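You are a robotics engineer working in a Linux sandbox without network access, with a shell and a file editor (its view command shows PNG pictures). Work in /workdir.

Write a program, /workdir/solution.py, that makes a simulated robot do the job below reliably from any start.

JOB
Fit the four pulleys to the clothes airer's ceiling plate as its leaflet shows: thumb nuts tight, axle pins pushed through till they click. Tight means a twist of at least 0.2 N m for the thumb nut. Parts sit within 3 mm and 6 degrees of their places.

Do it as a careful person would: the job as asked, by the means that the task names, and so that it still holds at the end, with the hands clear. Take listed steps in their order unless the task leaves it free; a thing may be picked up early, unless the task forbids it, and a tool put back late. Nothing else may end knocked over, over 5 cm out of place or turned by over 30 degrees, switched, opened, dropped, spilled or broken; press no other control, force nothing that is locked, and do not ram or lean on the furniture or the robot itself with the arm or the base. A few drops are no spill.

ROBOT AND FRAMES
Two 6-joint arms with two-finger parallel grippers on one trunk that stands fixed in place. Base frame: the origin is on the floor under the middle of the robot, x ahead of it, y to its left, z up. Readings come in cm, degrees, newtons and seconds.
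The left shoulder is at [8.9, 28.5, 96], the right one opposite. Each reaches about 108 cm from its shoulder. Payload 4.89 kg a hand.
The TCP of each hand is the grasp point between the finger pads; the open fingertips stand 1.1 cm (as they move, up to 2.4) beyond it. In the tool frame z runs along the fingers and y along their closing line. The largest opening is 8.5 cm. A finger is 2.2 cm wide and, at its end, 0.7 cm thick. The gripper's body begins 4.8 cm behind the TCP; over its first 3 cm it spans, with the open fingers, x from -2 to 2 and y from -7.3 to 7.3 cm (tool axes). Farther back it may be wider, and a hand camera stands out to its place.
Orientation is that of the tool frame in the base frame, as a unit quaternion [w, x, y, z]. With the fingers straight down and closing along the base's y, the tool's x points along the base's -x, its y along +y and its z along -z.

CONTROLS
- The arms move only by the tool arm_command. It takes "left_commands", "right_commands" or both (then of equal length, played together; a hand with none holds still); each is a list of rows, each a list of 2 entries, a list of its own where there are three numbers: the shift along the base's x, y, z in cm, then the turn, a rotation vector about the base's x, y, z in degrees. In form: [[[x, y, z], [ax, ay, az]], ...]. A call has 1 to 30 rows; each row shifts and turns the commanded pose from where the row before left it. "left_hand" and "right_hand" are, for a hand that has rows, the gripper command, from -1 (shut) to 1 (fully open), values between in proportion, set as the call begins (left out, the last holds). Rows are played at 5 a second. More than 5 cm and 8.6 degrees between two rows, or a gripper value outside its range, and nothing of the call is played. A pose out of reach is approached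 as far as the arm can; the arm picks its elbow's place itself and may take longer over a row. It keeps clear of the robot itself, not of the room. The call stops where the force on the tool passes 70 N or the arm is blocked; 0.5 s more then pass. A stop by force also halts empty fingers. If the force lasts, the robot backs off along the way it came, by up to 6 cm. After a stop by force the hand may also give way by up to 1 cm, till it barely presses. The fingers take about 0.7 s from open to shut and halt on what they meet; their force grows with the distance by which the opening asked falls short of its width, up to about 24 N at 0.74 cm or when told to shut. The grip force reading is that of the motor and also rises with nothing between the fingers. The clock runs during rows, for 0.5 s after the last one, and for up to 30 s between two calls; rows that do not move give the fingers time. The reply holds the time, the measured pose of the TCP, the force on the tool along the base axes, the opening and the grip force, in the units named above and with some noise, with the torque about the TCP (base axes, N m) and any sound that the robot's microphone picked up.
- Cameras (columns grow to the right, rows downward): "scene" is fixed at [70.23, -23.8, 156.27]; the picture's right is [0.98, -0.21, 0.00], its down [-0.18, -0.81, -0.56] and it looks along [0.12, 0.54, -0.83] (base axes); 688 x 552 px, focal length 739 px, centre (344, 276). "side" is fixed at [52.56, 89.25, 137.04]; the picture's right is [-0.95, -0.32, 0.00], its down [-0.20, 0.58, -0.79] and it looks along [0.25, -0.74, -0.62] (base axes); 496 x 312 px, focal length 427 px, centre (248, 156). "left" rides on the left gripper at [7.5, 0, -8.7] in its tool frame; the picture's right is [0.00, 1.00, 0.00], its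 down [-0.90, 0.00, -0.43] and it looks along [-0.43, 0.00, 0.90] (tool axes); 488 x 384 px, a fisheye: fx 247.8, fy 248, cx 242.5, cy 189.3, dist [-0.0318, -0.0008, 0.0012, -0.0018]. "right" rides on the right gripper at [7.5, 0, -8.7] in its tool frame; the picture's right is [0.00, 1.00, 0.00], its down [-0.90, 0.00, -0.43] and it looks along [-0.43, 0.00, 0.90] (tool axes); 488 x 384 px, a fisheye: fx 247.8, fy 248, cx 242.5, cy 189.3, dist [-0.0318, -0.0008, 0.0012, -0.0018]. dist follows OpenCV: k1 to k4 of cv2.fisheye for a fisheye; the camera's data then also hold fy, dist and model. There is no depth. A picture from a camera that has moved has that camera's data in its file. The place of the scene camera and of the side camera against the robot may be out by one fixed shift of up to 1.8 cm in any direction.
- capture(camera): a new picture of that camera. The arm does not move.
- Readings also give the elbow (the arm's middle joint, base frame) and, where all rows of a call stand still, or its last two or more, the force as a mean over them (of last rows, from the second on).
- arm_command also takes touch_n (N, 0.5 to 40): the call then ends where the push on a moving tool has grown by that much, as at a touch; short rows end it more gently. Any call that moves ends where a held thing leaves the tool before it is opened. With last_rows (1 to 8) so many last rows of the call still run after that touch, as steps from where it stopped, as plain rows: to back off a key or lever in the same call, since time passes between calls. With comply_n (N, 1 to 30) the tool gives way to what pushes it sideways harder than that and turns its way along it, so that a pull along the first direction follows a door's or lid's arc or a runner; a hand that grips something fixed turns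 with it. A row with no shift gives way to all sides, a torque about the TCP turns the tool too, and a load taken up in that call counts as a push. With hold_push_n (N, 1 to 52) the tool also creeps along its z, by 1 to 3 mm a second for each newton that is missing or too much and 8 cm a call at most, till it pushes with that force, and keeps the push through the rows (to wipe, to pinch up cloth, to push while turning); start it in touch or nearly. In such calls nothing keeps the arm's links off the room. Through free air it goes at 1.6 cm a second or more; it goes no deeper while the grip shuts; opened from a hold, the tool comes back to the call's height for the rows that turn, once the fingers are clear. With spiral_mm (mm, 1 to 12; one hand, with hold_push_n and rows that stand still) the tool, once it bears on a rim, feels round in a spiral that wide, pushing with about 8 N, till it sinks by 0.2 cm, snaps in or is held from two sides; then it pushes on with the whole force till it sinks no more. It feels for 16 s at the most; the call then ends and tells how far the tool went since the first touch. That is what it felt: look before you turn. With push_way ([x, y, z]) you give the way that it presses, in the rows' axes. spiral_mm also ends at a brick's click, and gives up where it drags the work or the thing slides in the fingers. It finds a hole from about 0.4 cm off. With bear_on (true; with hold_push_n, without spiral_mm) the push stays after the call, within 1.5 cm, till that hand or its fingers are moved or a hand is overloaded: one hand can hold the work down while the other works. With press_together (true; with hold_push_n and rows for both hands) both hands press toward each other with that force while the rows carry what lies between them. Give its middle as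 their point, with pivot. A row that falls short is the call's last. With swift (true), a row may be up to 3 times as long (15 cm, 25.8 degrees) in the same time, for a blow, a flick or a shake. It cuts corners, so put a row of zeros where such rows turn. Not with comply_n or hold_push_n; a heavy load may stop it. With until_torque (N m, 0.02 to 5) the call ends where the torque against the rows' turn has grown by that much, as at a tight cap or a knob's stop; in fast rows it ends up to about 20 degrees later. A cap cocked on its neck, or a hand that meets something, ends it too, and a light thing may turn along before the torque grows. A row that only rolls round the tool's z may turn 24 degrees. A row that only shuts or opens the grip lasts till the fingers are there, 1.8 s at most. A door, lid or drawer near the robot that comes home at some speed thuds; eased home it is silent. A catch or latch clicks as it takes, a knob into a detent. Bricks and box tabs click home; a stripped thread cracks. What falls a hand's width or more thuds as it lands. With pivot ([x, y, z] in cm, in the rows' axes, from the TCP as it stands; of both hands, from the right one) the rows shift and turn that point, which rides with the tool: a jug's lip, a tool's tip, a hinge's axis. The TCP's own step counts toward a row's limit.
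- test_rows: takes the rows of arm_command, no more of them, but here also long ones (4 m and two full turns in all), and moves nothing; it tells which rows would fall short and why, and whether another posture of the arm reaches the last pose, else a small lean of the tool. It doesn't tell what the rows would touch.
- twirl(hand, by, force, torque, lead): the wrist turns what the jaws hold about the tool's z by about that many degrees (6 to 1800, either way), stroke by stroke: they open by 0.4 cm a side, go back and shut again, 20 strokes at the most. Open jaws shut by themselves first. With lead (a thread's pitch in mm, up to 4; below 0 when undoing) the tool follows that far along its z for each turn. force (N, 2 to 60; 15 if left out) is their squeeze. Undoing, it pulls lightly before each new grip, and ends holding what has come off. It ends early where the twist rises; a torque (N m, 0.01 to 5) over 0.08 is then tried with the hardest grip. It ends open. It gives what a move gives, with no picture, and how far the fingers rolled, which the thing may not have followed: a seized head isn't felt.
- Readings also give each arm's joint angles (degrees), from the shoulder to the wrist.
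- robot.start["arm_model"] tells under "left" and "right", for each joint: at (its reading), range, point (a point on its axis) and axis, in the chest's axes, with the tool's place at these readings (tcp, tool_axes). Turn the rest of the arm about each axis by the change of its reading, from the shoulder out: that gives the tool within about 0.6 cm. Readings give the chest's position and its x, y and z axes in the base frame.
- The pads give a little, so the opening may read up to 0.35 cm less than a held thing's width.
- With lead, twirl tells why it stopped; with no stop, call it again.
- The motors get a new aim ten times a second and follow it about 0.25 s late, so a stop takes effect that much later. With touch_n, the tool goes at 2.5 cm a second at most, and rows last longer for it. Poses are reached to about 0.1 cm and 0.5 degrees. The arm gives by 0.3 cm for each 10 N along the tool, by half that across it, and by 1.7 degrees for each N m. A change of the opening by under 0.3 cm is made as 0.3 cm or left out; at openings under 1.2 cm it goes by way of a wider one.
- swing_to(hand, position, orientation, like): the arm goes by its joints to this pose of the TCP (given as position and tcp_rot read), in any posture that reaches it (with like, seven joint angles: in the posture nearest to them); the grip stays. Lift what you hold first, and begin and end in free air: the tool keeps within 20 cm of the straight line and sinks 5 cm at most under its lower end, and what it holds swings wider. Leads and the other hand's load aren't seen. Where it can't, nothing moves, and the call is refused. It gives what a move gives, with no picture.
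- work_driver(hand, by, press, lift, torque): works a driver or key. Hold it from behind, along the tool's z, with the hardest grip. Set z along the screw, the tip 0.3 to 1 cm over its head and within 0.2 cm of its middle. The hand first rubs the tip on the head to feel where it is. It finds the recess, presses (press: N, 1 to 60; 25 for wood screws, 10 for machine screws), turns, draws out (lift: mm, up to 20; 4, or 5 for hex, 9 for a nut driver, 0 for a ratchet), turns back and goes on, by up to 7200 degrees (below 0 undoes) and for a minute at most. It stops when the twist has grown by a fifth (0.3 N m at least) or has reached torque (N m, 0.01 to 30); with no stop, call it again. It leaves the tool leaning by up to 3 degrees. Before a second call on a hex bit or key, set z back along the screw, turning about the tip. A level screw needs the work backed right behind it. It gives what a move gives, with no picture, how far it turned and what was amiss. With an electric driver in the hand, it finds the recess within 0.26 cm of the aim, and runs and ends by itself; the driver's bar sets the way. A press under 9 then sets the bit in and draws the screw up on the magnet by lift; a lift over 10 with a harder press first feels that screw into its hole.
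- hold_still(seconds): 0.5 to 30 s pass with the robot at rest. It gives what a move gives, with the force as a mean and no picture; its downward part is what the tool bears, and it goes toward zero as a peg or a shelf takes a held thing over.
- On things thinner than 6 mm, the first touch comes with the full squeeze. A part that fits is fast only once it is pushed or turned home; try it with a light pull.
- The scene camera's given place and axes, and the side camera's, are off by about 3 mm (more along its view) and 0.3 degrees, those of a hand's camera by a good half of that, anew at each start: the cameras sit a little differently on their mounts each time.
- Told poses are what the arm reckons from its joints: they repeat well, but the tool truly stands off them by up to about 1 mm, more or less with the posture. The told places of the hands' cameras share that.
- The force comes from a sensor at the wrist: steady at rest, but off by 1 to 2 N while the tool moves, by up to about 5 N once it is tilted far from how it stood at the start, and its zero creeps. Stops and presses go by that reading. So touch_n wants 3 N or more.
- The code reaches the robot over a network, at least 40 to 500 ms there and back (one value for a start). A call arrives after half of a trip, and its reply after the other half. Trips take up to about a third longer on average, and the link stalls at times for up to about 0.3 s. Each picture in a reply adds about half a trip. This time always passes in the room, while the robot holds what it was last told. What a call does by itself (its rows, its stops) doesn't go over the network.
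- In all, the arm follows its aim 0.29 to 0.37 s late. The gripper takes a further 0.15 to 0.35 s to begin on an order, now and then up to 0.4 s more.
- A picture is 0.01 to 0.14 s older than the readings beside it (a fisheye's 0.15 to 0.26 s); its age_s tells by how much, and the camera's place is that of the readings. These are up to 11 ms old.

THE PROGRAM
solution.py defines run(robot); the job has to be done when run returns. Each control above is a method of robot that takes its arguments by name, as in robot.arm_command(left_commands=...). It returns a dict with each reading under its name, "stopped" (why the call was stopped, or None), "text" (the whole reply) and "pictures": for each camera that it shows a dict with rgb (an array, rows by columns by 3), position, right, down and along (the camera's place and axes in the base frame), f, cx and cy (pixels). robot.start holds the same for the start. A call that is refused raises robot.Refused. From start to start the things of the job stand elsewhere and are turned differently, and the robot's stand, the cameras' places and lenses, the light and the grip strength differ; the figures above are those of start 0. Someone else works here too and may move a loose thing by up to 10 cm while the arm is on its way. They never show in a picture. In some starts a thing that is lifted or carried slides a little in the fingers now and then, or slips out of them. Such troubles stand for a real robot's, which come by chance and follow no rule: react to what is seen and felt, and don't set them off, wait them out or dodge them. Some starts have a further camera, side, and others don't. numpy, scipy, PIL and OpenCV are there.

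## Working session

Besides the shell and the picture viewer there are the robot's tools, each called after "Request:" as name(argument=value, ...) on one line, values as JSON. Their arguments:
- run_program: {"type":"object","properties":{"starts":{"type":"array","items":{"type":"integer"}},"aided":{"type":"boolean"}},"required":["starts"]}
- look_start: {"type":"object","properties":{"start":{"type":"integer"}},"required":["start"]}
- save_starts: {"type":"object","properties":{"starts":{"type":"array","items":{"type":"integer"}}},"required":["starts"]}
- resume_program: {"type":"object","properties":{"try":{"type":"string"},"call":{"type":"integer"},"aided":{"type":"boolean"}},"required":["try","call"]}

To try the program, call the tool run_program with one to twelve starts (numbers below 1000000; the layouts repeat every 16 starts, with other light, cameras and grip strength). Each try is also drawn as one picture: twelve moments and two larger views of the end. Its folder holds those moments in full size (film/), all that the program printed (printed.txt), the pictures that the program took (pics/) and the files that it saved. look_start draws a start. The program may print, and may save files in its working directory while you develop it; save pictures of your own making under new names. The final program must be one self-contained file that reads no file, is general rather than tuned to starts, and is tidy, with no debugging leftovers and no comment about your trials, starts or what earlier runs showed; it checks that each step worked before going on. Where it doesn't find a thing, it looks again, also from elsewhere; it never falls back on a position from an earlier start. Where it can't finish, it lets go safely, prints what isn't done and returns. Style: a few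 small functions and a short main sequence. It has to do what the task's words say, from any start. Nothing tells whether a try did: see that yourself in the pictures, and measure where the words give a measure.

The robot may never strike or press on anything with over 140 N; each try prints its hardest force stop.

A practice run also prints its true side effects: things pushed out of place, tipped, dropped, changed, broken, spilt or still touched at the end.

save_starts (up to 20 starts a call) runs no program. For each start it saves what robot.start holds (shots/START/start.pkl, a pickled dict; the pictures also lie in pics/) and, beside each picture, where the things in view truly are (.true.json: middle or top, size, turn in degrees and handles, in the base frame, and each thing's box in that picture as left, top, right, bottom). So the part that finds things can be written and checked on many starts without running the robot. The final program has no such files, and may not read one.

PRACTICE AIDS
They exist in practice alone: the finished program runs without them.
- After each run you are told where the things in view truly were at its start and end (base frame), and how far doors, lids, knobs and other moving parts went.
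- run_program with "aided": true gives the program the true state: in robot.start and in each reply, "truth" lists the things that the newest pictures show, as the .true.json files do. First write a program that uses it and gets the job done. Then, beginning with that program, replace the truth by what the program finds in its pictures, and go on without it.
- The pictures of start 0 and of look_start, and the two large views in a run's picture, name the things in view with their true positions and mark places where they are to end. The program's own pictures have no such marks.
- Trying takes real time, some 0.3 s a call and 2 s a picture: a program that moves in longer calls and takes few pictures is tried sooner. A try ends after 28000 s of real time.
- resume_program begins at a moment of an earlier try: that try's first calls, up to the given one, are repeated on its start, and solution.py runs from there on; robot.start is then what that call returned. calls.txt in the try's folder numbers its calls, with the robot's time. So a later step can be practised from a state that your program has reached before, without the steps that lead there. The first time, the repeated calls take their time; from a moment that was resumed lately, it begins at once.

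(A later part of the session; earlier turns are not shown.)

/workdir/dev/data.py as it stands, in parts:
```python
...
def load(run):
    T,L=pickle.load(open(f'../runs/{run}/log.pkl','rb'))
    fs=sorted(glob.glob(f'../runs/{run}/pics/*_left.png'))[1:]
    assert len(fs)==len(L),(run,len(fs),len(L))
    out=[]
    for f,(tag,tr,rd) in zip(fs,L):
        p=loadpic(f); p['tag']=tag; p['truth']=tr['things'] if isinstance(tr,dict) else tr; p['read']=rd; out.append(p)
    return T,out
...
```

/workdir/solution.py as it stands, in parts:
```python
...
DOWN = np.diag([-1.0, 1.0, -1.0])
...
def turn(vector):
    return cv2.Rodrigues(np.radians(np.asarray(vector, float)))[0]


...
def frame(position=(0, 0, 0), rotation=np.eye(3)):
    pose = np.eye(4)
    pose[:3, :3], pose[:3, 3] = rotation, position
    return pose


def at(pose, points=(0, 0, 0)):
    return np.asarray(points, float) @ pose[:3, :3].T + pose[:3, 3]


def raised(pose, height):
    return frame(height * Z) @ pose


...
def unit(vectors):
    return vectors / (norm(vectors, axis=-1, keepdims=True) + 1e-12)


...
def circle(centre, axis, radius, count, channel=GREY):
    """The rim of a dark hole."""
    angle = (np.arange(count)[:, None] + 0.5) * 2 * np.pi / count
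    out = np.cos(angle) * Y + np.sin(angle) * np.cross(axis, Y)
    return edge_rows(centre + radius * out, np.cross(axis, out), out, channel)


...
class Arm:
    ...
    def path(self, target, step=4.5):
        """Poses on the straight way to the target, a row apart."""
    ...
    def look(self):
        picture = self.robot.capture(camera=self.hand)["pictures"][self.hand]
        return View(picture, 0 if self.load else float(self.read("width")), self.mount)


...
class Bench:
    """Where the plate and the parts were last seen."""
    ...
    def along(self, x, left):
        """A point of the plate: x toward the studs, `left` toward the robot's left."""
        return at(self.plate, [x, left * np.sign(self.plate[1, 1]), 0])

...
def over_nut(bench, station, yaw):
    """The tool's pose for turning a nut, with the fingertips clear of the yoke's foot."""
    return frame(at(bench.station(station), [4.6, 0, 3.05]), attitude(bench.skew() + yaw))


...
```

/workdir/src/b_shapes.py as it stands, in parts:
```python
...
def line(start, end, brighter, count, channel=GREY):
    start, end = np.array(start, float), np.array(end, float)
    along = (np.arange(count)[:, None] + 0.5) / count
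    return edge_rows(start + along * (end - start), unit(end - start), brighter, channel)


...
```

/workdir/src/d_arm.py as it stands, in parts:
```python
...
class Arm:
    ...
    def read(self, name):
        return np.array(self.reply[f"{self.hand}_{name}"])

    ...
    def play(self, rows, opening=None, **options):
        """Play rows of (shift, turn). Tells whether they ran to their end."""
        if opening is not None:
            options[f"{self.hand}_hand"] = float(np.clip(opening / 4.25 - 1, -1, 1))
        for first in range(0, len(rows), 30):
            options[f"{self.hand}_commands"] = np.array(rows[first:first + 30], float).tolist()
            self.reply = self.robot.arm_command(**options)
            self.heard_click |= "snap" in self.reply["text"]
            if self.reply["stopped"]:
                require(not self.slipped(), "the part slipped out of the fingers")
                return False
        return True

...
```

```bash
cd /workdir; cp dev/final_033.py solution.py; ls runs/035_start494/pics; cat runs/035_start494/printed.txt
```

```text
258_left.json
258_left.png
259_scene.json
259_scene.png
260_side.json
260_side.png
263_scene.json
263_scene.png
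265_left.json
265_left.png
267_scene.json
267_scene.png
269_scene.json
269_scene.png
271_scene.json
271_scene.png
[69.33  6.24 76.26] 2.59 [10.2  0.8 12.3] [ 0.99 -0.87 -0.54] None
[ 5.5 65.5  0.  51.8 68.4 48.4 29.5]
[[  6.    42.02  95.99   0.     0.    -1.  ]
 [  4.68  28.28  95.99   0.1    1.     0.  ]
 [ 44.43  37.61 113.62   0.1    1.     0.  ]
 [ 79.1   34.28  95.66  -0.1   -1.    -0.  ]
 [ 77.88  21.63  95.66   0.65  -0.06  -0.75]
 [ 78.18  14.94  83.2    0.62   0.61   0.49]]
held [([67.9, 4.9, 75.9], 87, 134.0)]
held [([67.9, 4.9, 75.9], 87, 134.0)]
held [([67.9, 4.9, 75.9], 87, 134.0)]
[69.28  6.22 76.12] 2.59 [ 6.3 -0.2 18. ] [ 1.32 -1.27 -0.41] None
[69.29  6.18 76.02] 2.59 [ 5.5 -0.5 21.1] [ 1.62 -1.54 -0.45] None
low [([67.9, 4.9, 75.6], 88, 133.0)]
opened [([65.1, 1.7, 72.7], 180, 49.0)]
risen [([65.1, 1.7, 72.7], 180, 49.0)]
risen [([65.1, 1.7, 72.7], 180, 49.0)]
risen [([65.1, 1.7, 72.7], 180, 49.0)]
```

```bash
cd /workdir; cat > dev/shape.py <<'EOF'
import sys,json,pickle; sys.path.insert(0,'/workdir')
from solution import *
def proj(j,P):
    R=np.array([j['right'],j['down'],j['along']]); q=(P-np.array(j['position']))@R.T
    return q[:,:2]/q[:,2:]*j['f']+[j['cx'],j['cy']]
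def draw(path,pose,k,opening,half=110):
    j=json.load(open(path+'.json')); im=cv2.imread(path+'.png')
    c=proj(j,at(pose,[[0,0,-8]]))[0].astype(int); x0,y0=max(c[0]-half,0),max(c[1]-half,0)
    im=np.pad(im,((0,300),(0,300),(0,0)))[y0:y0+2*half,x0:x0+2*half]
    im=cv2.resize(im,None,fx=k,fy=k,interpolation=cv2.INTER_CUBIC)
    im=np.clip(255*(im/255.)**0.6,0,255).astype(np.uint8)
    for z,r,col in ((-8,3.75,(0,255,0)),(-8,5.5,(0,0,255)),(-12,5.5,(255,0,255))):
        P=np.array([(r*np.cos(a),r*np.sin(a),z) for a in np.linspace(0,6.283,40)])
        for p in (proj(j,at(pose,P))-[x0,y0]+0.5)*k: cv2.circle(im,tuple(p.astype(int)),1,col,-1)
    return im
R=np.array([[-0.37,-0.7,-0.62],[-0.34,0.72,-0.61],[0.86,-0.01,-0.5]]); u,_,v=np.linalg.svd(R)
pose=frame([69.33,6.24,76.26],u@v)
a=draw('/workdir/runs/035_start494/pics/260_side',pose,6,2.6,60)
b=draw('/workdir/runs/035_start494/pics/259_scene',pose,4,2.6,90)
cv2.imwrite('/workdir/v/a.png',np.hstack([a,b]))
EOF
python dev/shape.py
```

```text
(no output)
```

View /workdir/v/a.png

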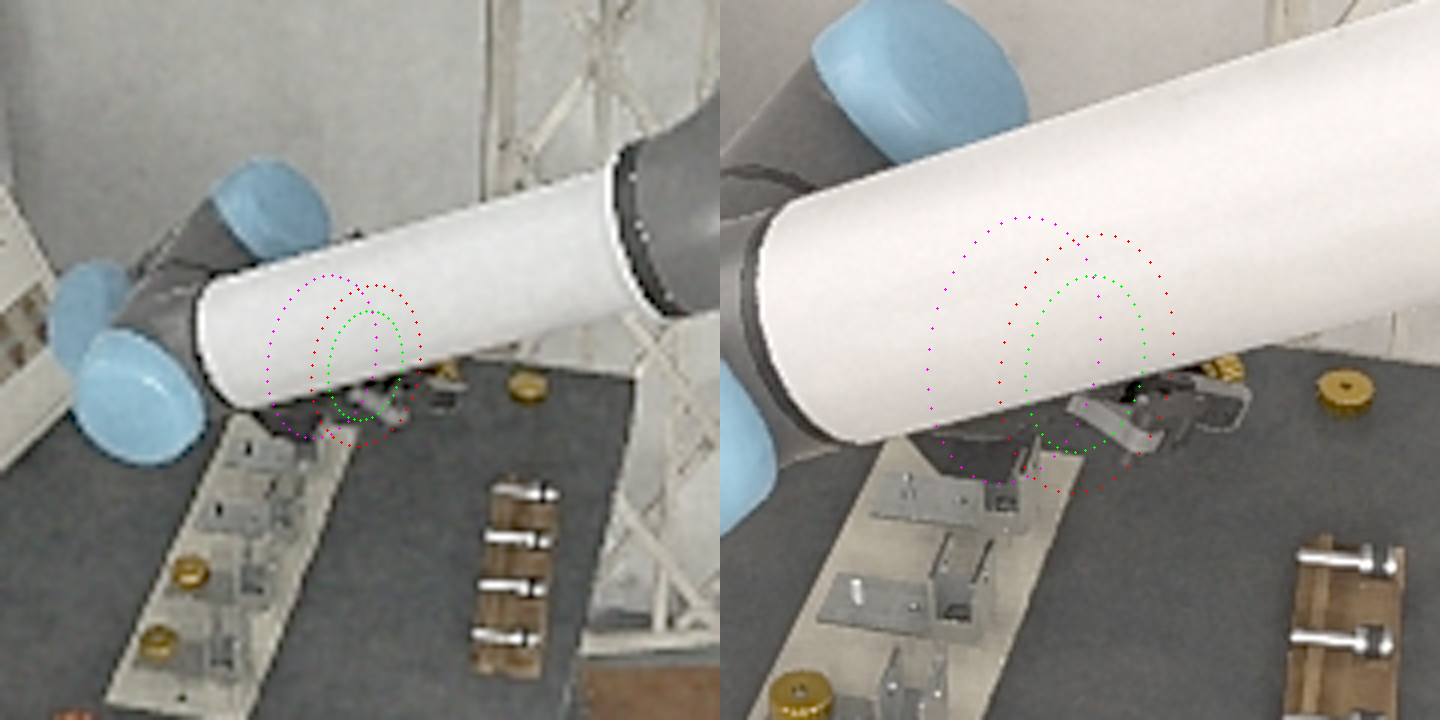

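```bash
cd /workdir; cat > dev/shape2.py <<'EOF'
import sys,json,pickle; sys.path.insert(0,'/workdir')
from solution import *
def proj(j,P):
    R=np.array([j['right'],j['down'],j['along']]); q=(P-np.array(j['position']))@R.T
    return q[:,:2]/q[:,2:]*j['f']+[j['cx'],j['cy']]
class R: pass
out=[]
for n in range(16):
    r=R(); r.start=pickle.load(open(f'/workdir/shots/{n}/start.pkl','rb'))
    for hand in ('left','right'):
        arm=Arm(r,hand); pose=arm.pose()
        for cam in ('scene','side'):
            j=r.start['pictures'].get(cam)
            if not j: continue
            c=proj(j,at(pose,[[0,0,-9],[-10,0,-12],[10,0,-12]])); h,w=j['rgb'].shape[:2]
            sight=unit(at(inv(pose),j['position'])-[0,0,-9]); d=norm(at(pose)-j['position'])
            if (c>10).all() and (c<[w-10,h-10]).all(): out.append((n,hand,cam,sight.round(2),round(j['f']/d,1),pose,j))
tiles=[]
for n,hand,cam,s,sc,pose,j in out: print(n,hand,cam,s,sc)
out.sort(key=lambda o:-abs(o[3][1])*o[4]**0.5)
for n,hand,cam,s,sc,pose,j in out[:4]:
    half=int(sc*15); k=700/(2*half); c=proj(j,at(pose,[[0,0,-8]]))[0].astype(int)
    im=np.pad(j['rgb'][...,::-1],((300,300),(300,300),(0,0)))[c[1]-half+300:c[1]+half+300,c[0]-half+300:c[0]+half+300]
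    im=cv2.resize(im,(700,700),interpolation=cv2.INTER_CUBIC); im=np.clip(255*(im/255.)**0.6,0,255).astype(np.uint8)
    for x,z in product(range(-10,11,2),range(-18,3,2)):
        p=(proj(j,at(pose,[[x,0,z]]))[0]-c+half+0.5)*k
        cv2.circle(im,tuple(p.astype(int)),2,(0,0,255) if x==0 or z==-8 else (0,255,255) if x<0 else (255,255,0),-1)
    cv2.putText(im,f'{n} {hand} {cam} {s}',(5,20),0,0.6,(0,255,0),2); tiles.append(im)
cv2.imwrite('/workdir/v/a.png',np.vstack([np.hstack(tiles[:2]),np.hstack(tiles[2:4])]))
EOF
python dev/shape2.py
```

```text
0 left side [ 0.04  0.89 -0.45] 7.0
1 left scene [-0.75  0.45 -0.48] 7.9
1 left side [ 0.43  0.72 -0.54] 3.2
1 right side [ 0.29  0.87 -0.4 ] 2.5
2 right side [-0.79 -0.45 -0.42] 5.0
4 right side [-0.46 -0.49 -0.74] 5.9
5 left scene [-0.09  0.86 -0.51] 11.4
5 right scene [-0.12  0.95 -0.3 ] 6.1
6 left scene [ 0.37  0.85 -0.38] 13.7
6 left side [ 0.39  0.79 -0.46] 3.5
6 right side [ 0.29  0.89 -0.35] 2.5
7 left scene [ 0.11  0.55 -0.83] 8.4
7 right scene [ 0.23  0.76 -0.6 ] 6.3
8 left side [ 0.16  0.72 -0.68] 3.3
8 right side [ 0.11  0.88 -0.47] 2.5
9 left scene [ 0.54  0.69 -0.49] 8.6
9 right scene [ 0.4   0.86 -0.33] 5.8
9 right side [-0.76 -0.5  -0.41] 6.3
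10 left side [ 0.25 -0.52 -0.82] 3.7
10 right side [ 0.18  0.22 -0.96] 4.3
11 left side [ 0.35  0.55 -0.76] 4.7
14 left scene [ 0.01  0.83 -0.56] 10.0
14 left side [ 0.4  -0.75 -0.53] 5.0
14 right scene [ 0.12  0.95 -0.29] 5.5
14 right side [ 0.7  -0.11 -0.7 ] 6.2
15 right side [-0.5  -0.68 -0.54] 6.2
```

View /workdir/v/a.png

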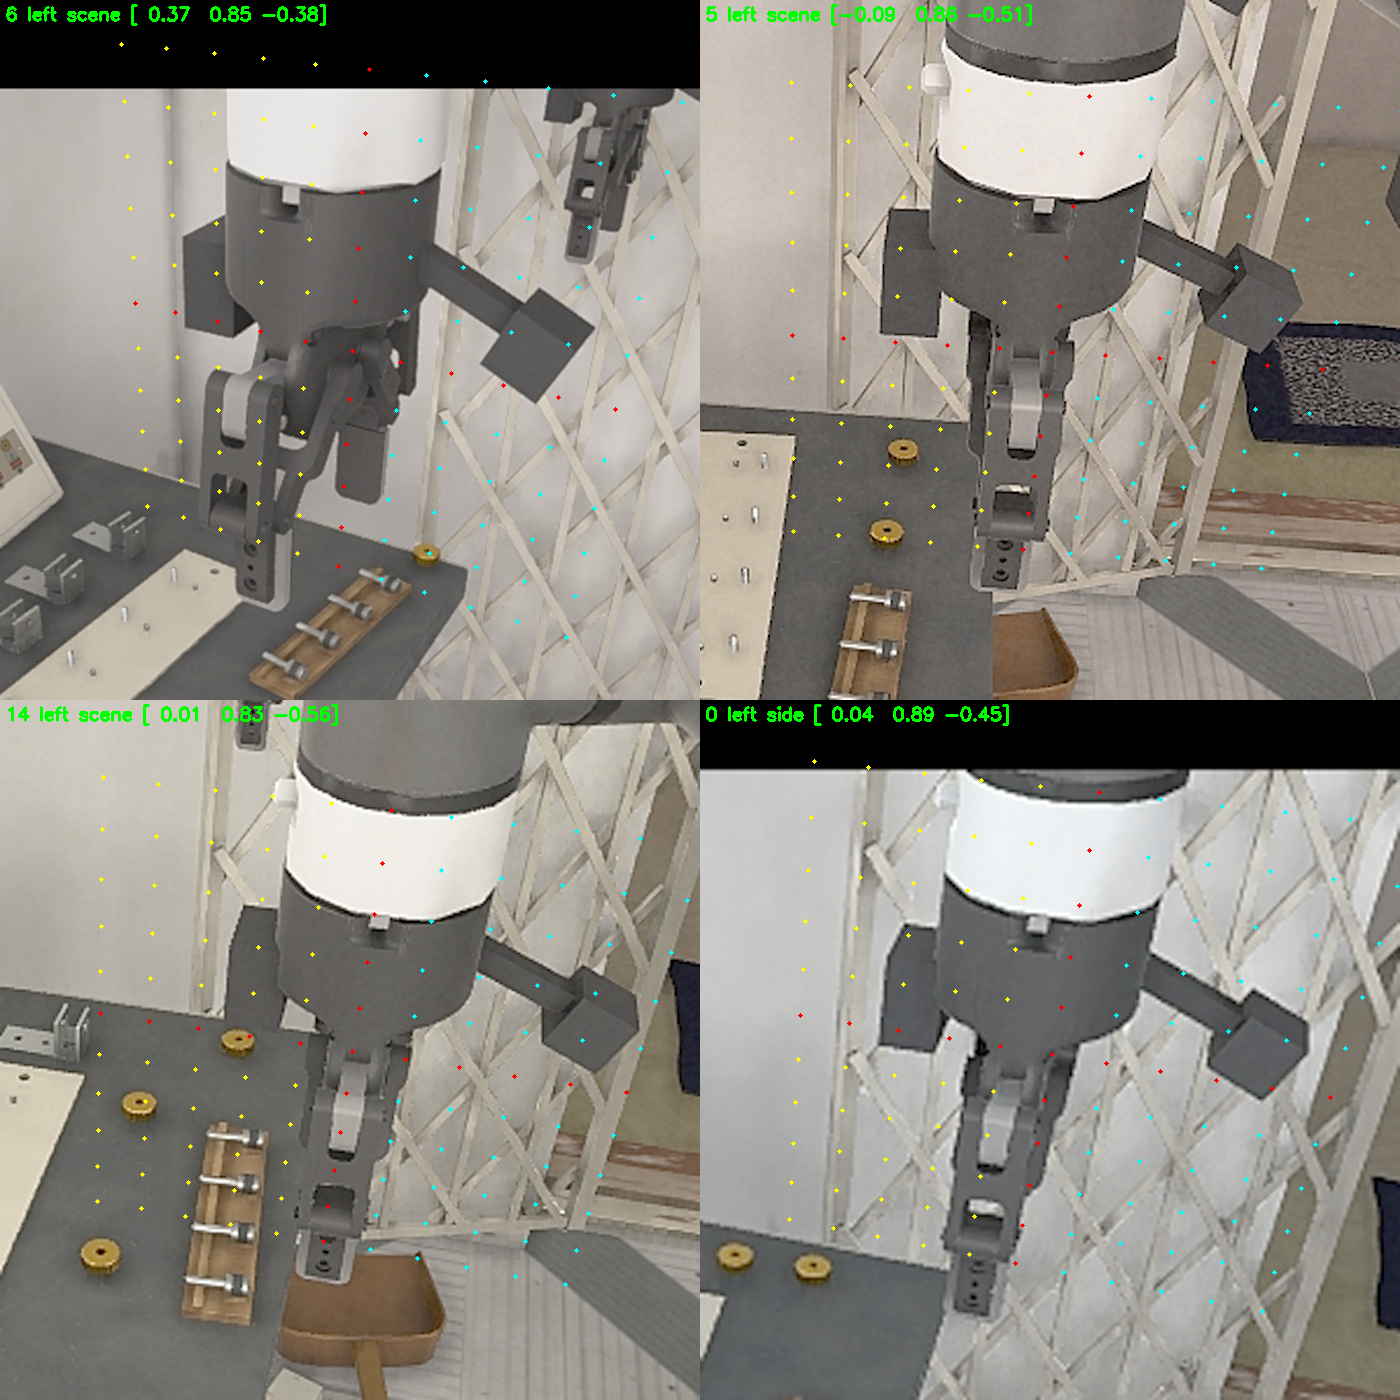

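```bash
cd /workdir; python - <<'EOF'
s=open('dev/shape2.py').read()
s=s.replace("out.sort(key=lambda o:-abs(o[3][1])*o[4]**0.5)","out=[o for o in out if (o[0],o[1],o[2]) in ((1,'left','scene'),(9,'right','side'),(5,'left','scene'),(15,'right','side'))]")
s=s.replace("for n,hand,cam,s,sc,pose,j in out: print(n,hand,cam,s,sc)\n","")
a=s.index("    for x,z in product"); b=s.index("    cv2.putText")
s=s[:a]+'''    def P(q): return (proj(j,at(pose,np.array(q,float)))-c+half+0.5)*k
    ring=lambda r,z:[(r*np.cos(a),r*np.sin(a),z) for a in np.linspace(0,6.283,40)]
    for q in (ring(3.75,-14),ring(3.75,-10)): cv2.polylines(im,[P(q).astype(np.int32)],False,(0,255,0),1)
    C=np.array(list(product((-5.6,-3.6),(-2,2),(-8.3,-11.3))))
    for u,v in combinations(C,2):
        if (u!=v).sum()==1: p=P([u,v]).astype(int); cv2.line(im,tuple(p[0]),tuple(p[1]),(0,0,255),1)
'''+s[b:]
s=s.replace("half=int(sc*15)","half=int(sc*11)")
open('dev/shape3.py','w').write(s)
EOF
python dev/shape3.py
```

```text
(no output)
```

View /workdir/v/a.png

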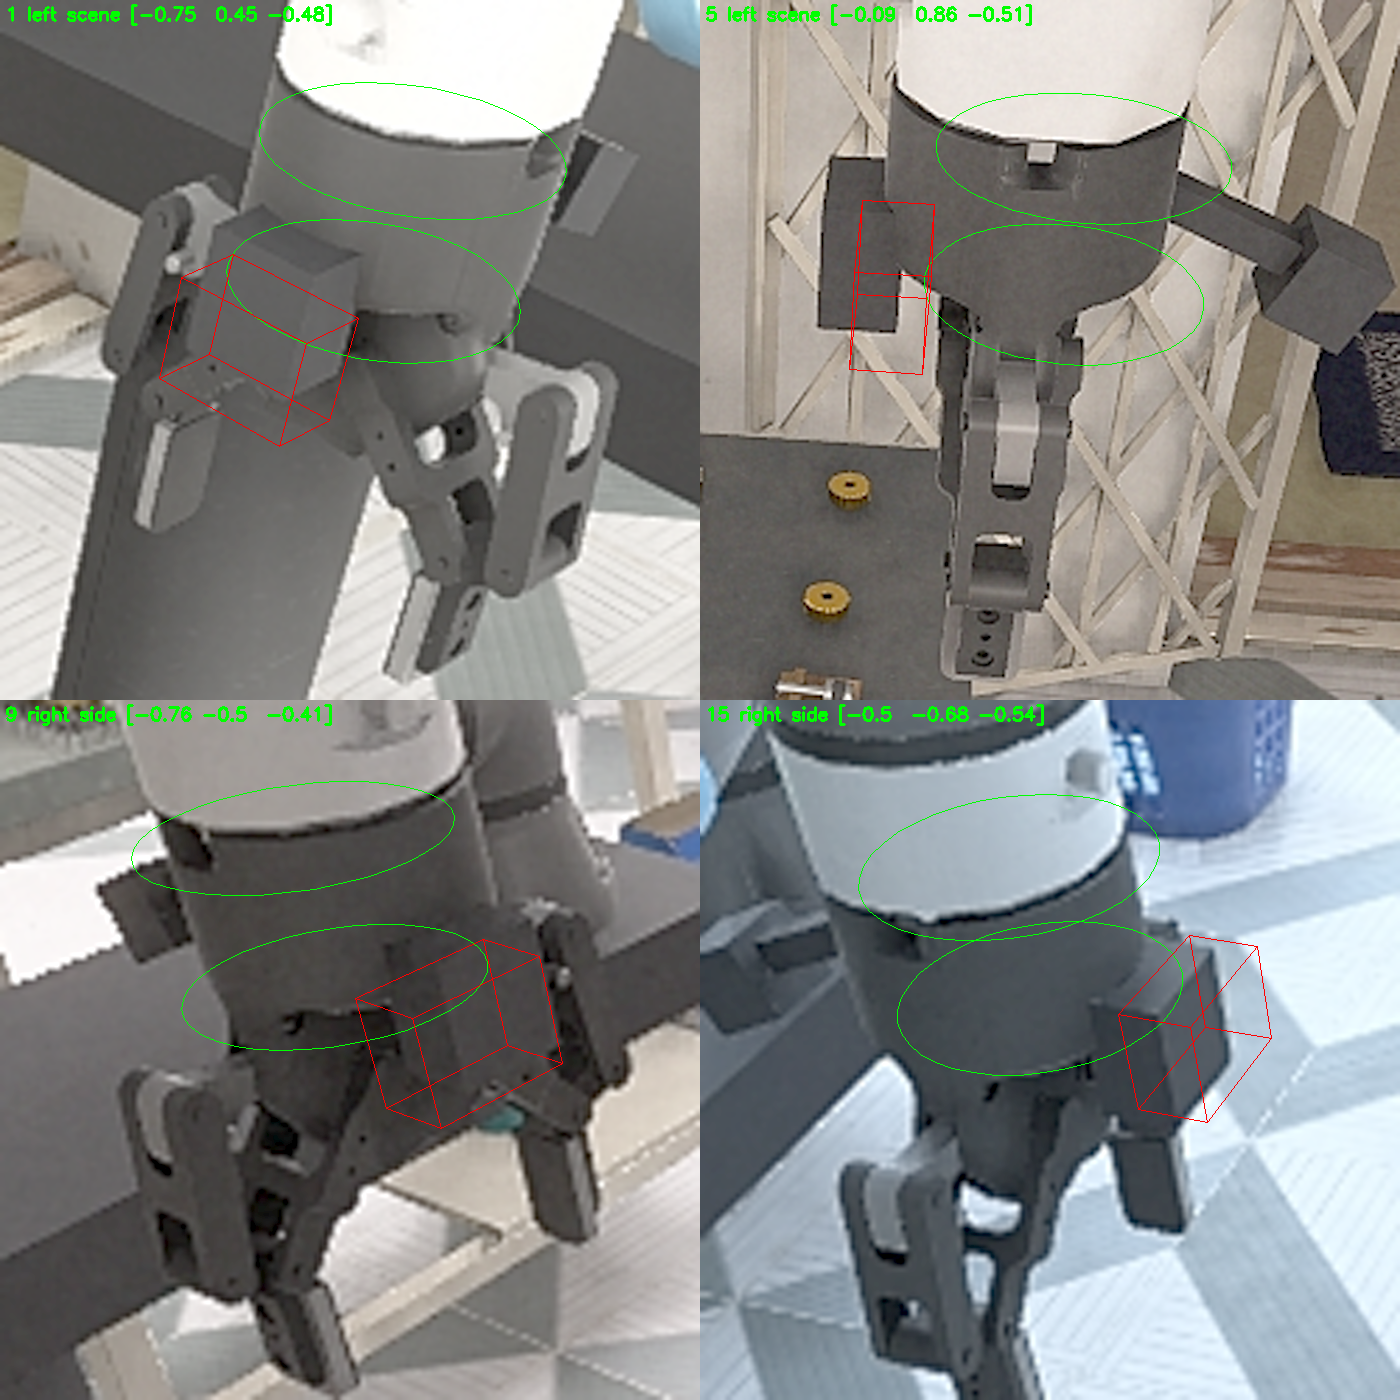

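```bash
cd /workdir; cat > dev/clear.py <<'EOF'
import sys; sys.path.insert(0,'/workdir')
from solution import *
from scipy.spatial import cKDTree
def box(x,y,z,s=0.3):
    g=[np.linspace(a,b,int(abs(b-a)/s)+2) for a,b in (x,y,z)]
    return np.array(list(product(*g)))
def dense(opening):
    pts=[]
    for s in (-1,1):
        for z in np.arange(2.3,-7.9,-0.25):
            # outer side of the linkage
            k=np.interp(z,[-7.8,-5.5,-3.2,-1.7,-0.3,0.7,2.3],[0,0,1,1,1,1,1])
            out=k*(opening/2+np.interp(z,[-3.2,-1.7,-0.3,0.7,2.3],[3.0,2.2,1.2,0.8,0.7]))+(1-k)*(6.6-0.0*opening)
            hx=1.1 if z>-1 else 1.4
            pts.append(box((-hx,hx),(s*out,s*opening/2),(z,z)))
    pts.append(box((-2,2),(-4,4),(-4.8,-9.5)))
    pts.append(np.array([(r*np.cos(a),r*np.sin(a),z) for a in np.linspace(0,6.28,72) for z in np.arange(-9.3,-30,-0.4) for r in ([3.8,3.2] if z>-18.5 else [4.4,3.8])]))
    pts.append(box((5.8,9.5),(-1.2,1.2),(-7.5,-11)))
    pts.append(box((-5.5,-3.5),(-1.8,1.8),(-8.3,-11.8)))
    return np.vstack(pts)
if __name__=='__main__':
  L,Rr=dense(3.9),dense(0)
  print('yaws',list(range(-50,-135,-10)))
  for side in (1,-1):
    b=Bench(); b.plate=frame((77,19,72.47),turn((0 if side>0 else 180)*Z))
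    for x,yawr,pitch in ((-3.3,90,30),(-3.3,90,35),(-3.7,90,30),(-3.7,90,35),(-3.3,90-20*side,30),(-3.3,90-20*side,35),(-3.3,90+15*side,35)):
        rot=turn(yawr*Z)@turn(-pitch*Y)@DOWN
        pr=frame(b.along(x,-14.9)-rot@[1.1,0,2.37],rot)
        tree=cKDTree(at(pr,Rr))
        print(side,x,yawr,pitch)
        for hs in ((0,),(1.5,3,5,7)):
            print('    ',np.round([min(tree.query(at(raised(over_nut(b,-10.8,y),h),L),distance_upper_bound=4)[0].min() for h in hs) for y in range(-50,-135,-10)],1))
EOF
python dev/clear.py
```

```text
yaws [-50, -60, -70, -80, -90, -100, -110, -120, -130]
1 -3.3 90 30
     [0.1 0.7 0.9 1.1 1.4 1.1 0.3 0.1 0.1]
     [0.  0.  0.2 1.1 1.7 1.1 0.3 0.1 0.1]
1 -3.3 90 35
     [0.7 1.1 1.5 2.  2.1 1.1 0.4 0.6 0.7]
     [0.  0.3 1.2 2.2 2.1 1.1 0.5 0.7 0.7]
1 -3.7 90 30
     [0.1 0.7 1.2 1.2 1.4 1.5 0.7 0.1 0.1]
     [0.  0.  0.2 1.2 1.7 1.5 0.7 0.1 0.2]
1 -3.7 90 35
     [0.7 1.3 1.6 2.1 2.3 1.5 0.7 0.8 0.9]
     [0.1 0.3 1.2 2.2 2.5 1.5 0.8 0.9 1. ]
1 -3.3 70 30
     [0.6 1.  1.3 1.7 2.  1.2 0.3 0.2 0.3]
     [0.  0.  0.1 0.9 1.8 1.2 0.3 0.4 0.4]
1 -3.3 70 35
     [1.3 1.7 2.1 2.2 2.3 1.5 1.  1.3 1.3]
     [0.1 0.5 1.2 2.  2.4 1.5 1.1 1.3 1.4]
1 -3.3 105 35
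     [0.2 0.6 1.  1.1 1.3 0.8 0.1 0.1 0.2]
     [0.  0.2 1.2 1.7 1.6 0.8 0.2 0.2 0.3]
-1 -3.3 90 30
     [0.1 0.1 0.3 1.1 1.4 1.1 0.9 0.7 0.1]
     [0.1 0.1 0.3 1.1 1.7 1.1 0.2 0.  0. ]
-1 -3.3 90 35
     [0.7 0.6 0.4 1.1 2.1 2.  1.5 1.1 0.7]
     [0.7 0.7 0.5 1.1 2.1 2.2 1.2 0.3 0. ]
-1 -3.7 90 30
     [0.1 0.1 0.7 1.5 1.4 1.2 1.2 0.7 0.1]
     [0.2 0.1 0.7 1.5 1.7 1.2 0.2 0.  0. ]
-1 -3.7 90 35
     [0.9 0.8 0.7 1.5 2.3 2.1 1.6 1.3 0.7]
     [1.  0.9 0.8 1.5 2.5 2.2 1.2 0.3 0.1]
-1 -3.3 110 30
     [0.3 0.2 0.3 1.2 2.  1.7 1.3 1.  0.6]
     [0.4 0.4 0.3 1.2 1.8 0.9 0.1 0.  0. ]
-1 -3.3 110 35
     [1.3 1.3 1.  1.5 2.3 2.2 2.1 1.7 1.3]
     [1.4 1.3 1.1 1.5 2.4 2.  1.2 0.5 0.1]
-1 -3.3 75 35
     [0.2 0.1 0.1 0.8 1.3 1.1 1.  0.6 0.2]
     [0.3 0.2 0.2 0.8 1.6 1.7 1.2 0.2 0. ]
```

```bash
cd /workdir; awk '{printf "%s ", $0} NR%6==0{print ""}' runs/033_start485/calls.txt | sed 's/ s / /g; s/arm_command/A/g; s/capture/C/g' | sed -n 58,112p; ls runs/033_start485/film
```

```text
343 851.1 A 344 853.3 A 345 855.1 A 346 856.9 A 347 858.0 A 348 865.4 twirl 
349 866.6 A 350 868.1 A 351 870.5 A 352 871.7 A 353 872.9 A 354 874.9 A 
355 876.9 A 356 878.0 A 357 885.8 twirl 358 887.0 A 359 888.4 A 360 890.6 A 
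361 891.9 A 362 893.1 A 363 894.9 A 364 896.5 A 365 897.5 A 366 905.0 twirl 
367 906.2 A 368 907.6 A 369 910.1 A 370 911.3 A 371 912.6 A 372 914.4 A 
373 916.0 A 374 917.0 A 375 924.5 twirl 376 925.7 A 377 928.0 A 378 929.6 A 
379 931.0 A 380 932.8 A 381 936.9 A 382 940.8 A 383 941.0 C 384 945.1 A 
385 946.5 A 386 947.8 A 387 949.0 A 388 951.0 A 389 952.6 A 390 954.2 A 
391 955.5 A 392 956.5 A 393 959.2 A 394 959.4 C 395 960.7 A 396 962.5 A 
397 964.2 A 398 965.2 A 399 972.7 twirl 400 973.9 A 401 976.0 A 402 978.2 A 
403 979.4 A 404 981.2 A 405 983.0 A 406 984.1 A 407 991.5 twirl 408 992.8 A 
409 994.8 A 410 997.0 A 411 998.3 A 412 1000.1 A 413 1001.7 A 414 1002.7 A 
415 1010.2 twirl 416 1012.0 A 417 1013.5 A 418 1015.7 A 419 1016.9 A 420 1018.7 A 
421 1020.4 A 422 1021.4 A 423 1028.9 twirl 424 1030.7 A 425 1032.1 A 426 1034.4 A 
427 1036.2 A 428 1038.0 A 429 1039.0 A 430 1052.2 twirl 431 1053.4 A 432 1054.8 A 
433 1056.2 A 434 1056.4 C 435 1057.8 A 436 1059.0 A 437 1060.8 A 438 1062.4 A 
439 1063.5 A 440 1070.6 twirl 441 1072.5 A 442 1073.9 A 443 1076.3 A 444 1077.6 A 
445 1078.8 A 446 1080.6 A 447 1082.2 A 448 1083.2 A 449 1098.8 twirl 450 1100.7 A 
451 1102.1 A 452 1104.3 A 453 1105.5 A 454 1107.5 A 455 1109.3 A 456 1110.4 A 
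457 1128.2 twirl 458 1130.0 A 459 1131.4 A 460 1134.1 A 461 1135.3 A 462 1137.1 A 
463 1138.9 A 464 1140.0 A 465 1155.8 twirl 466 1157.0 A 467 1158.4 A 468 1160.8 A 
469 1162.1 A 470 1163.3 A 471 1165.1 A 472 1167.0 A 473 1168.0 A 474 1182.3 twirl 
475 1184.1 A 476 1185.6 A 477 1187.1 A 478 1187.3 C 479 1188.7 A 480 1190.5 A 
481 1192.3 A 482 1193.4 A 483 1200.2 twirl 484 1202.1 A 485 1203.5 A 486 1205.9 A 
487 1207.2 A 488 1209.0 A 489 1210.6 A 490 1211.6 A 491 1219.1 twirl 492 1220.3 A 
493 1221.8 A 494 1224.0 A 495 1225.2 A 496 1226.4 A 497 1228.2 A 498 1230.0 A 
499 1231.1 A 500 1238.5 twirl 501 1239.8 A 502 1241.2 A 503 1243.4 A 504 1245.2 A 
505 1246.8 A 506 1247.9 A 507 1255.3 twirl 508 1256.5 A 509 1258.0 A 510 1260.2 A 
511 1261.4 A 512 1263.2 A 513 1264.9 A 514 1265.9 A 515 1280.8 twirl 516 1282.0 A 
517 1283.4 A 518 1285.2 A 519 1285.4 C 520 1286.7 A 521 1288.0 A 522 1289.2 A 
523 1290.8 A 524 1292.4 A 525 1294.7 A 526 1296.5 A 527 1300.5 A 528 1302.6 A 
529 1302.7 C 530 1306.9 A 531 1308.3 A 532 1309.6 A 533 1311.6 A 534 1313.0 A 
535 1314.6 A 536 1315.8 A 537 1316.8 A 538 1318.8 A 539 1319.0 C 540 1321.3 A 
541 1322.5 A 542 1323.7 A 543 1325.5 A 544 1327.4 A 545 1328.4 A 546 1335.3 twirl 
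547 1336.5 A 548 1337.9 A 549 1340.4 A 550 1341.6 A 551 1342.9 A 552 1344.7 A 
553 1346.5 A 554 1347.5 A 555 1354.4 twirl 556 1356.3 A 557 1357.7 A 558 1359.9 A 
559 1361.2 A 560 1362.4 A 561 1364.2 A 562 1365.8 A 563 1366.8 A 564 1382.8 twirl 
565 1384.7 A 566 1386.1 A 567 1388.5 A 568 1389.8 A 569 1391.0 A 570 1392.8 A 
571 1394.4 A 572 1395.4 A 573 1409.0 twirl 574 1410.2 A 575 1411.7 A 576 1413.3 A 
577 1414.7 A 578 1416.5 A 579 1420.6 A 580 1424.3 A 581 1424.5 C 582 1426.6 A 
583 1427.8 A 584 1429.0 A 585 1431.0 A 586 1432.7 A 587 1434.1 A 588 1437.0 A 
589 1437.2 C 590 1438.5 A 591 1439.8 A 592 1441.0 A 593 1444.8 A 594 1446.4 A 
595 1447.8 A 596 1449.0 A 597 1449.2 C 598 1452.1 A 599 1452.3 C 600 1454.4 A 
601 1455.7 A 602 1456.9 A 603 1458.9 A 604 1461.2 A 605 1462.6 A 606 1466.5 A 
607 1466.7 C 608 1468.1 A 609 1470.9 A 610 1472.0 A 611 1473.0 A 612 1474.0 A 
613 1475.0 A 614 1476.6 A 615 1478.1 A 616 1479.3 A 617 1479.5 C 618 1481.9 A 
619 1482.1 C 620 1483.7 A 621 1484.9 A 622 1487.0 A 623 1489.2 A 624 1490.6 A 
625 1496.0 A 626 1496.2 C 627 1497.6 A 628 1501.1 A 629 1502.9 A 630 1504.4 A 
631 1505.6 A 632 1505.8 C 633 1508.6 A 634 1508.8 C 635 1510.9 A 636 1512.9 A 
637 1515.2 A 638 1516.6 A 639 1521.9 A 640 1522.1 C 641 1523.5 A 642 1524.7 A 
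643 1528.3 A 644 1530.2 A 645 1531.6 A 646 1532.8 A 647 1533.0 C 648 1536.6 A 
649 1536.8 C 650 1539.5 A 651 1540.7 A 652 1542.8 A 653 1544.4 A 654 1545.8 A 
655 1549.3 A 656 1551.7 A 657 1553.3 A 658 1554.8 A 659 1556.0 A 660 1560.0 A 
661 1560.2 C 662 1563.8 A 663 1565.2 A 664 1566.4 A 665 1567.7 A 666 1569.7 A 
667 1571.1 A 668 1572.7 A 669 1574.0 A 670 1575.0 A 671 1578.7 A 672 1578.9 C 
00_0s.png
01_77s.png
02_123s.png
03_209s.png
04_326s.png
05_455s.png
06_735s.png
07_959s.png
08_1189s.png
09_1466s.png
10_1716s.png
11_2027s.png
```

```bash
cd /workdir; python - <<'EOF'
import glob,re,numpy as np
rows=[]
for f in sorted(glob.glob('runs/02[0357]_start*/log.txt')):
    L=open(f).read().split('\n'); g=[]; steps=[]; k=0; snap=None; seq=[]
    for l in L:
        if 'HEARD' in l and 'snap' in l: snap=k
        if '  squeeze' in l:
            p=l.split('squeeze')[1].split(); seq.append(float(p[0])); k+=1
            if k==4: g.append(float(p[1])); steps.append(f"{snap}:{seq[-1]:.2f}"); k=0; snap=None; seq=[]
    tw=[l.split('twist')[1].split()[0] for l in L if '  twist' in l and 'True' in l]
    if g: rows.append((np.median(g),f.split('/')[1],steps,tw))
for r in sorted(rows): print(round(r[0],1),*r[1:])
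EOF
grep -B3 -A3 "squeeze" runs/027_start445/log.txt | head -60 | cut -c1-150
```

```text
21.6 020_start304 ['2:3.64', 'None:3.64', 'None:3.64', 'None:3.64', 'None:3.64'] ['0.27', '0.27', '0.25', '0.30']
21.8 023_start404 ['2:3.17', '2:3.17', '2:3.17', '2:3.17'] ['0.23', '0.25', '0.25', '0.30']
22.7 023_start406 ['2:3.16', '2:3.16', '2:3.16', '2:3.16'] ['0.25', '0.30', '0.23', '0.25']
23.0 025_start415 ['2:3.17', '2:3.17', '2:3.17', '2:3.17'] ['0.28', '0.23', '0.25', '0.25']
24.5 025_start419 ['2:3.17', '2:3.17', '2:3.17', '2:3.17'] ['0.25', '0.23', '0.28', '0.25']
25.8 023_start407 ['2:3.15', '2:3.15', '2:3.15', '2:3.15'] ['0.30', '0.28', '0.28', '0.28']
26.0 020_start315 ['2:3.16', '2:3.16', '2:3.16', '2:3.60', 'None:3.64', 'None:3.64', 'None:3.16'] ['0.32', '0.30', '0.30', '0.30']
26.0 020_start309 ['2:3.16', '2:3.16', '2:3.16', '2:3.63', 'None:3.63', 'None:3.63', 'None:3.59', 'None:3.63'] ['0.27', '0.27', '0.27', '0.27']
26.6 023_start401 ['2:3.17', '2:3.17', '2:3.17', '2:3.17'] ['0.30', '0.30', '0.30', '0.30']
26.8 027_start445 ['2:3.16', '2:3.16', '2:3.16', '2:3.16'] ['0.25', '0.25', '0.28', '0.25']
27.0 025_start416 ['2:3.17', '2:3.59', '2:3.17', '2:3.17'] ['0.30', '0.25', '0.25', '0.23']
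27.6 023_start405 ['2:3.15', '2:3.15', '2:3.15'] ['0.28', '0.23', '0.28', '0.30']
28.6 027_start441 ['2:3.16', '2:3.16', '2:3.16', '2:3.16'] ['0.28', '0.28', '0.28', '0.30']
30.0 027_start438 ['2:3.16', '2:3.16', '2:3.16', '2:3.16'] ['0.30', '0.30', '0.30', '0.28']
31.6 027_start440 ['2:3.17', '2:3.17', '2:3.17', '2:3.17'] ['0.30', '0.30', '0.30', '0.30']
31.8 020_start310 ['2:3.15', '2:3.15', '2:3.15', '2:3.15'] ['0.32', '0.32', '0.30', '0.30']
32.7 025_start418 ['2:3.15', '2:3.15', '2:3.15', '2:3.15'] ['0.28', '0.28', '0.30', '0.28']
32.8 025_start426 ['2:3.16', '2:3.16', '2:3.16', '2:3.16'] ['0.30', '0.30', '0.28', '0.30']
32.9 027_start444 ['2:3.17', '2:3.17', '2:3.17', '2:3.17'] ['0.30', '0.30', '0.28', '0.30']
33.8 027_start442 ['2:3.15', '2:3.15', '2:3.15', '2:3.15'] ['0.30', '0.28', '0.30', '0.30']
34.7 023_start402 ['2:3.17', '2:3.17', '2:3.17', '2:3.17'] ['0.28', '0.30', '0.30', '0.30']
35.6 020_start317 ['2:3.15', '2:3.60', 'None:3.11', '2:3.15', '2:3.64', 'None:3.15'] ['0.32', '0.32', '0.32', '0.32']
35.9 027_start447 ['2:3.16', '2:3.16', '2:3.16', '2:3.16'] ['0.30', '0.30', '0.30', '0.30']
35.9 023_start411 ['2:3.15', '2:3.15', '2:3.15', '2:3.15'] ['0.30', '0.28', '0.30', '0.30']
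36.6 025_start414 ['2:3.16', '2:3.16', '2:3.16', '2:3.16'] ['0.30', '0.30', '0.28', '0.30']
36.9 027_start443 ['2:3.15', '2:3.15', '2:3.15', '2:3.15'] ['0.30', '0.28', '0.28', '0.28']
37.8 020_start307 ['2:3.16', '2:3.13', '2:3.16', '2:3.16'] ['0.32', '0.32', '0.32', '0.32']
37.8 023_start400 ['2:3.16', '2:3.16', '2:3.16', '2:3.16'] ['0.30', '0.28', '0.30', '0.28']
38.1 023_start409 ['2:3.15', '2:3.15', '2:3.15', '2:3.15'] ['0.28', '0.30', '0.30', '0.30']
39.8 025_start420 ['2:3.17', '2:3.17', '2:3.12', '2:3.12'] ['0.30', '0.30', '0.30', '0.30']
39.8 020_start305 ['2:3.17', '2:3.17', '2:3.17', '2:3.60', 'None:3.65', 'None:3.12'] ['0.32', '0.32', '0.30', '0.32']
39.8 027_start439 ['2:3.16', '2:3.16', '2:3.16', '2:3.16'] ['0.30', '0.28', '0.30', '0.30']
40.0 020_start313 ['2:3.65', 'None:3.65', 'None:3.65', 'None:3.65', 'None:3.65'] ['0.32', '0.32', '0.32', '0.32']
40.4 025_start425 ['2:3.16', '2:3.16', '2:3.16', '2:3.16'] ['0.30', '0.30', '0.30', '0.30']
40.6 027_start453 ['2:3.16', '2:3.16', '2:3.16', '2:3.64'] ['0.30', '0.30', '0.28', '0.30']
40.8 025_start421 ['2:3.16', '2:3.16', '2:3.16', '2:3.60'] ['0.30', '0.30', '0.30', '0.30']
41.7 023_start403 ['2:3.16', '2:3.16', '2:3.16', '2:3.16'] ['0.30', '0.30', '0.30', '0.30']
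41.7 020_start319 ['2:3.15', '2:3.15', '2:3.15', '2:3.15'] ['0.32', '0.32', '0.32', '0.32']
41.8 023_start408 ['2:3.16', '2:3.13', '2:3.16', '2:3.13'] ['0.30', '0.30', '0.30', '0.30']
41.9 020_start314 ['2:3.17', '2:3.17', '2:3.17', '2:3.17'] ['0.32', '0.32', '0.30', '0.32']
42.7 027_start450 ['2:3.17', '2:3.12', '2:3.17', '2:3.12'] ['0.30', '0.28', '0.30', '0.28']
43.5 025_start412 ['2:3.16', '2:3.13', '2:3.16', '2:3.13'] ['0.30', '0.30', '0.30', '0.30']
43.8 023_start410 ['2:3.11', '2:3.11', '2:3.16', '2:3.11'] ['0.30', '0.30', '0.30', '0.30']
44.0 020_start318 ['2:3.60', 'None:3.64', 'None:3.12', '2:3.16', '2:3.12', '2:3.64', 'None:3.64', 'None:3.64', 'None:3.64', 'None:3.12'] ['0.30', '0.32', '0.30', '0.32']
44.0 025_start413 ['2:3.17', '2:3.17', '2:3.17', '2:3.17'] ['0.30', '0.30', '0.30', '0.30']
44.5 027_start446 ['2:3.12', '2:3.12', '2:3.12', '2:3.12'] ['0.30', '0.30', '0.30', '0.30']
44.6 020_start306 ['2:3.15', '2:3.15', '2:3.60', 'None:3.64', 'None:3.11', '2:3.15'] ['0.32', '0.32', '0.32', '0.30']
 1150.6 # 509   pin 1.07 [-5.68  1.38  1.3 ] [-1.07 -0.08  0.04]
 1151.8 # 510   pin 1.04 [-6.31 -0.61  2.1 ] [-1.04 -0.06  0.04]
 1159.8 # 515 plate [81.31 17.84 72.4 ] 0.80 0.92
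 1168.0 # 520   squeeze 4.59 1.0 [-2.   0.   0.3]
 1169.5 # 521   squeeze 4.23 6.2 [-11.5   0.9   3.4]
 1175.8 # 522    HEARD : snap
 1175.8 # 522   squeeze 3.16 26.9 [-6.  -0.5  6.8]
 1177.3 # 523   squeeze 3.16 27.0 [-9.8  1.4  7.6]
 1181.4 # 525 STEP fit axle pin 2
 1183.0 # 527 plate [81.32 17.82 72.4 ] 0.75 0.85
 1187.8 # 530   spot axle pin [66.2  22.28 73.5 ] -4.28 1.82
--
 1217.2 # 550   pin 1.03 [-4.71 -0.64  0.3 ] [-1.03 -0.02 -0.04]
 1218.3 # 551   pin 0.99 [-6.18  1.48  0.9 ] [-0.99 -0.04 -0.04]
 1226.5 # 556 plate [81.32 17.83 72.4 ] 0.77 0.82
 1234.7 # 561   squeeze 4.56 0.4 [-0.7  0.5 -0.5]
 1236.2 # 562   squeeze 4.2 5.8 [-10.8   0.7   4.2]
 1242.5 # 563    HEARD : snap
 1242.5 # 563   squeeze 3.16 27.1 [-6.1  0.4  5.9]
 1244.1 # 564   squeeze 3.16 26.7 [-6.2  0.3  6.2]
 1247.7 # 566 STEP fit axle pin 3
 1257.4 # 570 plate [81.34 17.8  72.4 ] 0.74 0.94
 1265.6 # 573 hold [-0.01 -0.02 -0.01] [0.2 0.  0.3]
--
 1308.3 # 601   pin 1.08 [-4.98  1.26  1.3 ] [-1.08 -0.11 -0.01]
 1309.4 # 602   pin 1.02 [-6.89  0.79  0.2 ] [-1.02 -0.11 -0.  ]
 1317.5 # 607 plate [81.32 17.78 72.4 ] 0.76 0.82
 1323.2 # 610   squeeze 4.65 1.9 [-3.   0.2  0. ]
 1324.7 # 611   squeeze 4.28 6.9 [-10.2   0.9   4.3]
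 1331.0 # 612    HEARD : snap
 1331.0 # 612   squeeze 3.16 27.4 [-9.1  1.5  7.6]
 1332.5 # 613   squeeze 3.16 26.8 [-8.8  1.3  7.7]
 1336.6 # 615 STEP fit axle pin 4
 1338.2 # 617 plate [81.31 17.84 72.4 ] 0.77 0.89
 1343.2 # 620   spot axle pin [65.88 17.48 73.5 ] -3.88 1.82
--
 1374.5 # 641   pin 1.16 [-2.32 -1.27 -1.1 ] [-1.16 -0.12  0.03]
 1375.8 # 642   pin 1.03 [-6.19  0.58  1.4 ] [-1.03 -0.13  0.05]
 1384.0 # 647 plate [81.31 17.84 72.4 ] 0.77 0.87
 1389.6 # 650   squeeze 4.59 1.4 [-0.9  0.1  0.3]
 1391.1 # 651   squeeze 4.23 6.4 [-8.9  1.1  4.5]
 1397.4 # 652    HEARD : snap
 1397.4 # 652   squeeze 3.16 27.2 [-4.7 -0.3  6.4]
 1398.9 # 653   squeeze 3.16 26.5 [-7.4 -0.7  7.1]
```

```bash
cd /workdir; awk '{printf "%s ", $0} NR%8==0{print ""}' runs/033_start485/calls.txt | sed 's/ s / /g; s/arm_command/A/g; s/capture/C/g' | sed -n 82,104p; ls runs/033_start485/pics/*.png | tail -50 | xargs -n1 basename | tr '\n' ' '
```

```text
649 1536.8 C 650 1539.5 A 651 1540.7 A 652 1542.8 A 653 1544.4 A 654 1545.8 A 655 1549.3 A 656 1551.7 A 
657 1553.3 A 658 1554.8 A 659 1556.0 A 660 1560.0 A 661 1560.2 C 662 1563.8 A 663 1565.2 A 664 1566.4 A 
665 1567.7 A 666 1569.7 A 667 1571.1 A 668 1572.7 A 669 1574.0 A 670 1575.0 A 671 1578.7 A 672 1578.9 C 
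673 1580.0 A 674 1581.7 A 675 1581.9 C 676 1584.4 A 677 1585.6 A 678 1586.8 A 679 1588.9 A 680 1590.5 A 
681 1591.9 A 682 1596.2 A 683 1596.4 C 684 1597.8 A 685 1599.0 A 686 1600.2 A 687 1601.4 A 688 1602.6 A 
689 1603.9 A 690 1605.1 A 691 1606.3 A 692 1607.5 A 693 1608.8 A 694 1610.0 A 695 1611.2 A 696 1612.2 A 
697 1613.2 A 698 1614.9 A 699 1616.1 A 700 1619.9 A 701 1620.1 C 702 1621.5 A 703 1623.3 A 704 1625.1 A 
705 1626.5 A 706 1632.8 A 707 1634.2 A 708 1636.2 A 709 1637.6 A 710 1639.2 A 711 1640.7 A 712 1642.5 A 
713 1646.0 A 714 1649.7 A 715 1649.8 C 716 1653.4 A 717 1654.8 A 718 1656.9 A 719 1658.3 A 720 1659.9 A 
721 1661.1 A 722 1662.2 A 723 1665.8 A 724 1666.0 C 725 1667.4 A 726 1668.6 A 727 1669.8 A 728 1671.6 A 
729 1673.5 A 730 1674.9 A 731 1681.1 A 732 1682.5 A 733 1685.0 A 734 1686.4 A 735 1688.0 A 736 1689.5 A 
737 1691.3 A 738 1694.7 A 739 1698.4 A 740 1698.6 C 741 1702.1 A 742 1703.5 A 743 1704.8 A 744 1706.8 A 
745 1708.2 A 746 1709.8 A 747 1711.0 A 748 1712.1 A 749 1715.6 A 750 1715.8 C 751 1717.1 A 752 1718.3 A 
753 1719.6 A 754 1721.4 A 755 1723.2 A 756 1724.6 A 757 1730.8 A 758 1732.3 A 759 1734.3 A 760 1735.7 A 
761 1737.1 A 762 1738.6 A 763 1740.4 A 764 1743.8 A 765 1747.5 A 766 1747.7 C 767 1751.3 A 768 1752.7 A 
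769 1753.9 A 770 1755.1 A 771 1757.2 A 772 1758.7 A 773 1760.3 A 774 1761.5 A 775 1762.5 A 776 1766.2 A 
777 1766.4 C 778 1767.8 A 779 1769.0 A 780 1770.2 A 781 1772.0 A 782 1773.8 A 783 1775.3 A 784 1781.5 A 
785 1782.9 A 786 1785.0 A 787 1786.4 A 788 1787.8 A 789 1788.0 C 790 1789.2 A 791 1792.4 A 792 1792.6 C 
793 1795.3 A 794 1797.3 A 795 1798.9 A 796 1800.3 A 797 1806.3 A 798 1806.5 C 799 1807.8 A 800 1809.0 A 
801 1810.2 A 802 1811.5 A 803 1812.7 A 804 1813.9 A 805 1815.1 A 806 1816.3 A 807 1817.6 A 808 1818.6 A 
809 1819.8 A 810 1821.0 A 811 1822.2 A 812 1823.3 A 813 1824.3 A 814 1825.9 A 815 1827.3 A 816 1831.2 A 
817 1831.3 C 818 1832.7 A 819 1833.9 A 820 1835.2 A 821 1837.0 A 822 1838.8 A 823 1840.2 A 824 1846.4 A 
825 1847.8 A 826 1850.3 A 827 1851.7 A 828 1853.6 A 829 1857.0 A 830 1860.7 A 831 1860.9 C 832 1865.0 A 
322_left.png 330_left.png 332_left.png 366_left.png 368_left.png 380_left.png 431_left.png 442_left.png 484_left.png 530_left.png 573_left.png 583_left.png 593_left.png 637_left.png 645_left.png 653_left.png 655_left.png 664_left.png 674_left.png 676_left.png 683_left.png 689_left.png 691_left.png 697_left.png 704_left.png 706_left.png 719_left.png 730_left.png 733_left.png 741_left.png 759_left.png 774_left.png 783_left.png 799_left.png 810_left.png 826_left.png 837_left.png 849_left.png 852_left.png 859_left.png 878_left.png 892_left.png 901_left.png 904_left.png 912_left.png 933_left.png 945_left.png 948_left.png 956_left.png 976_left.png 
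```

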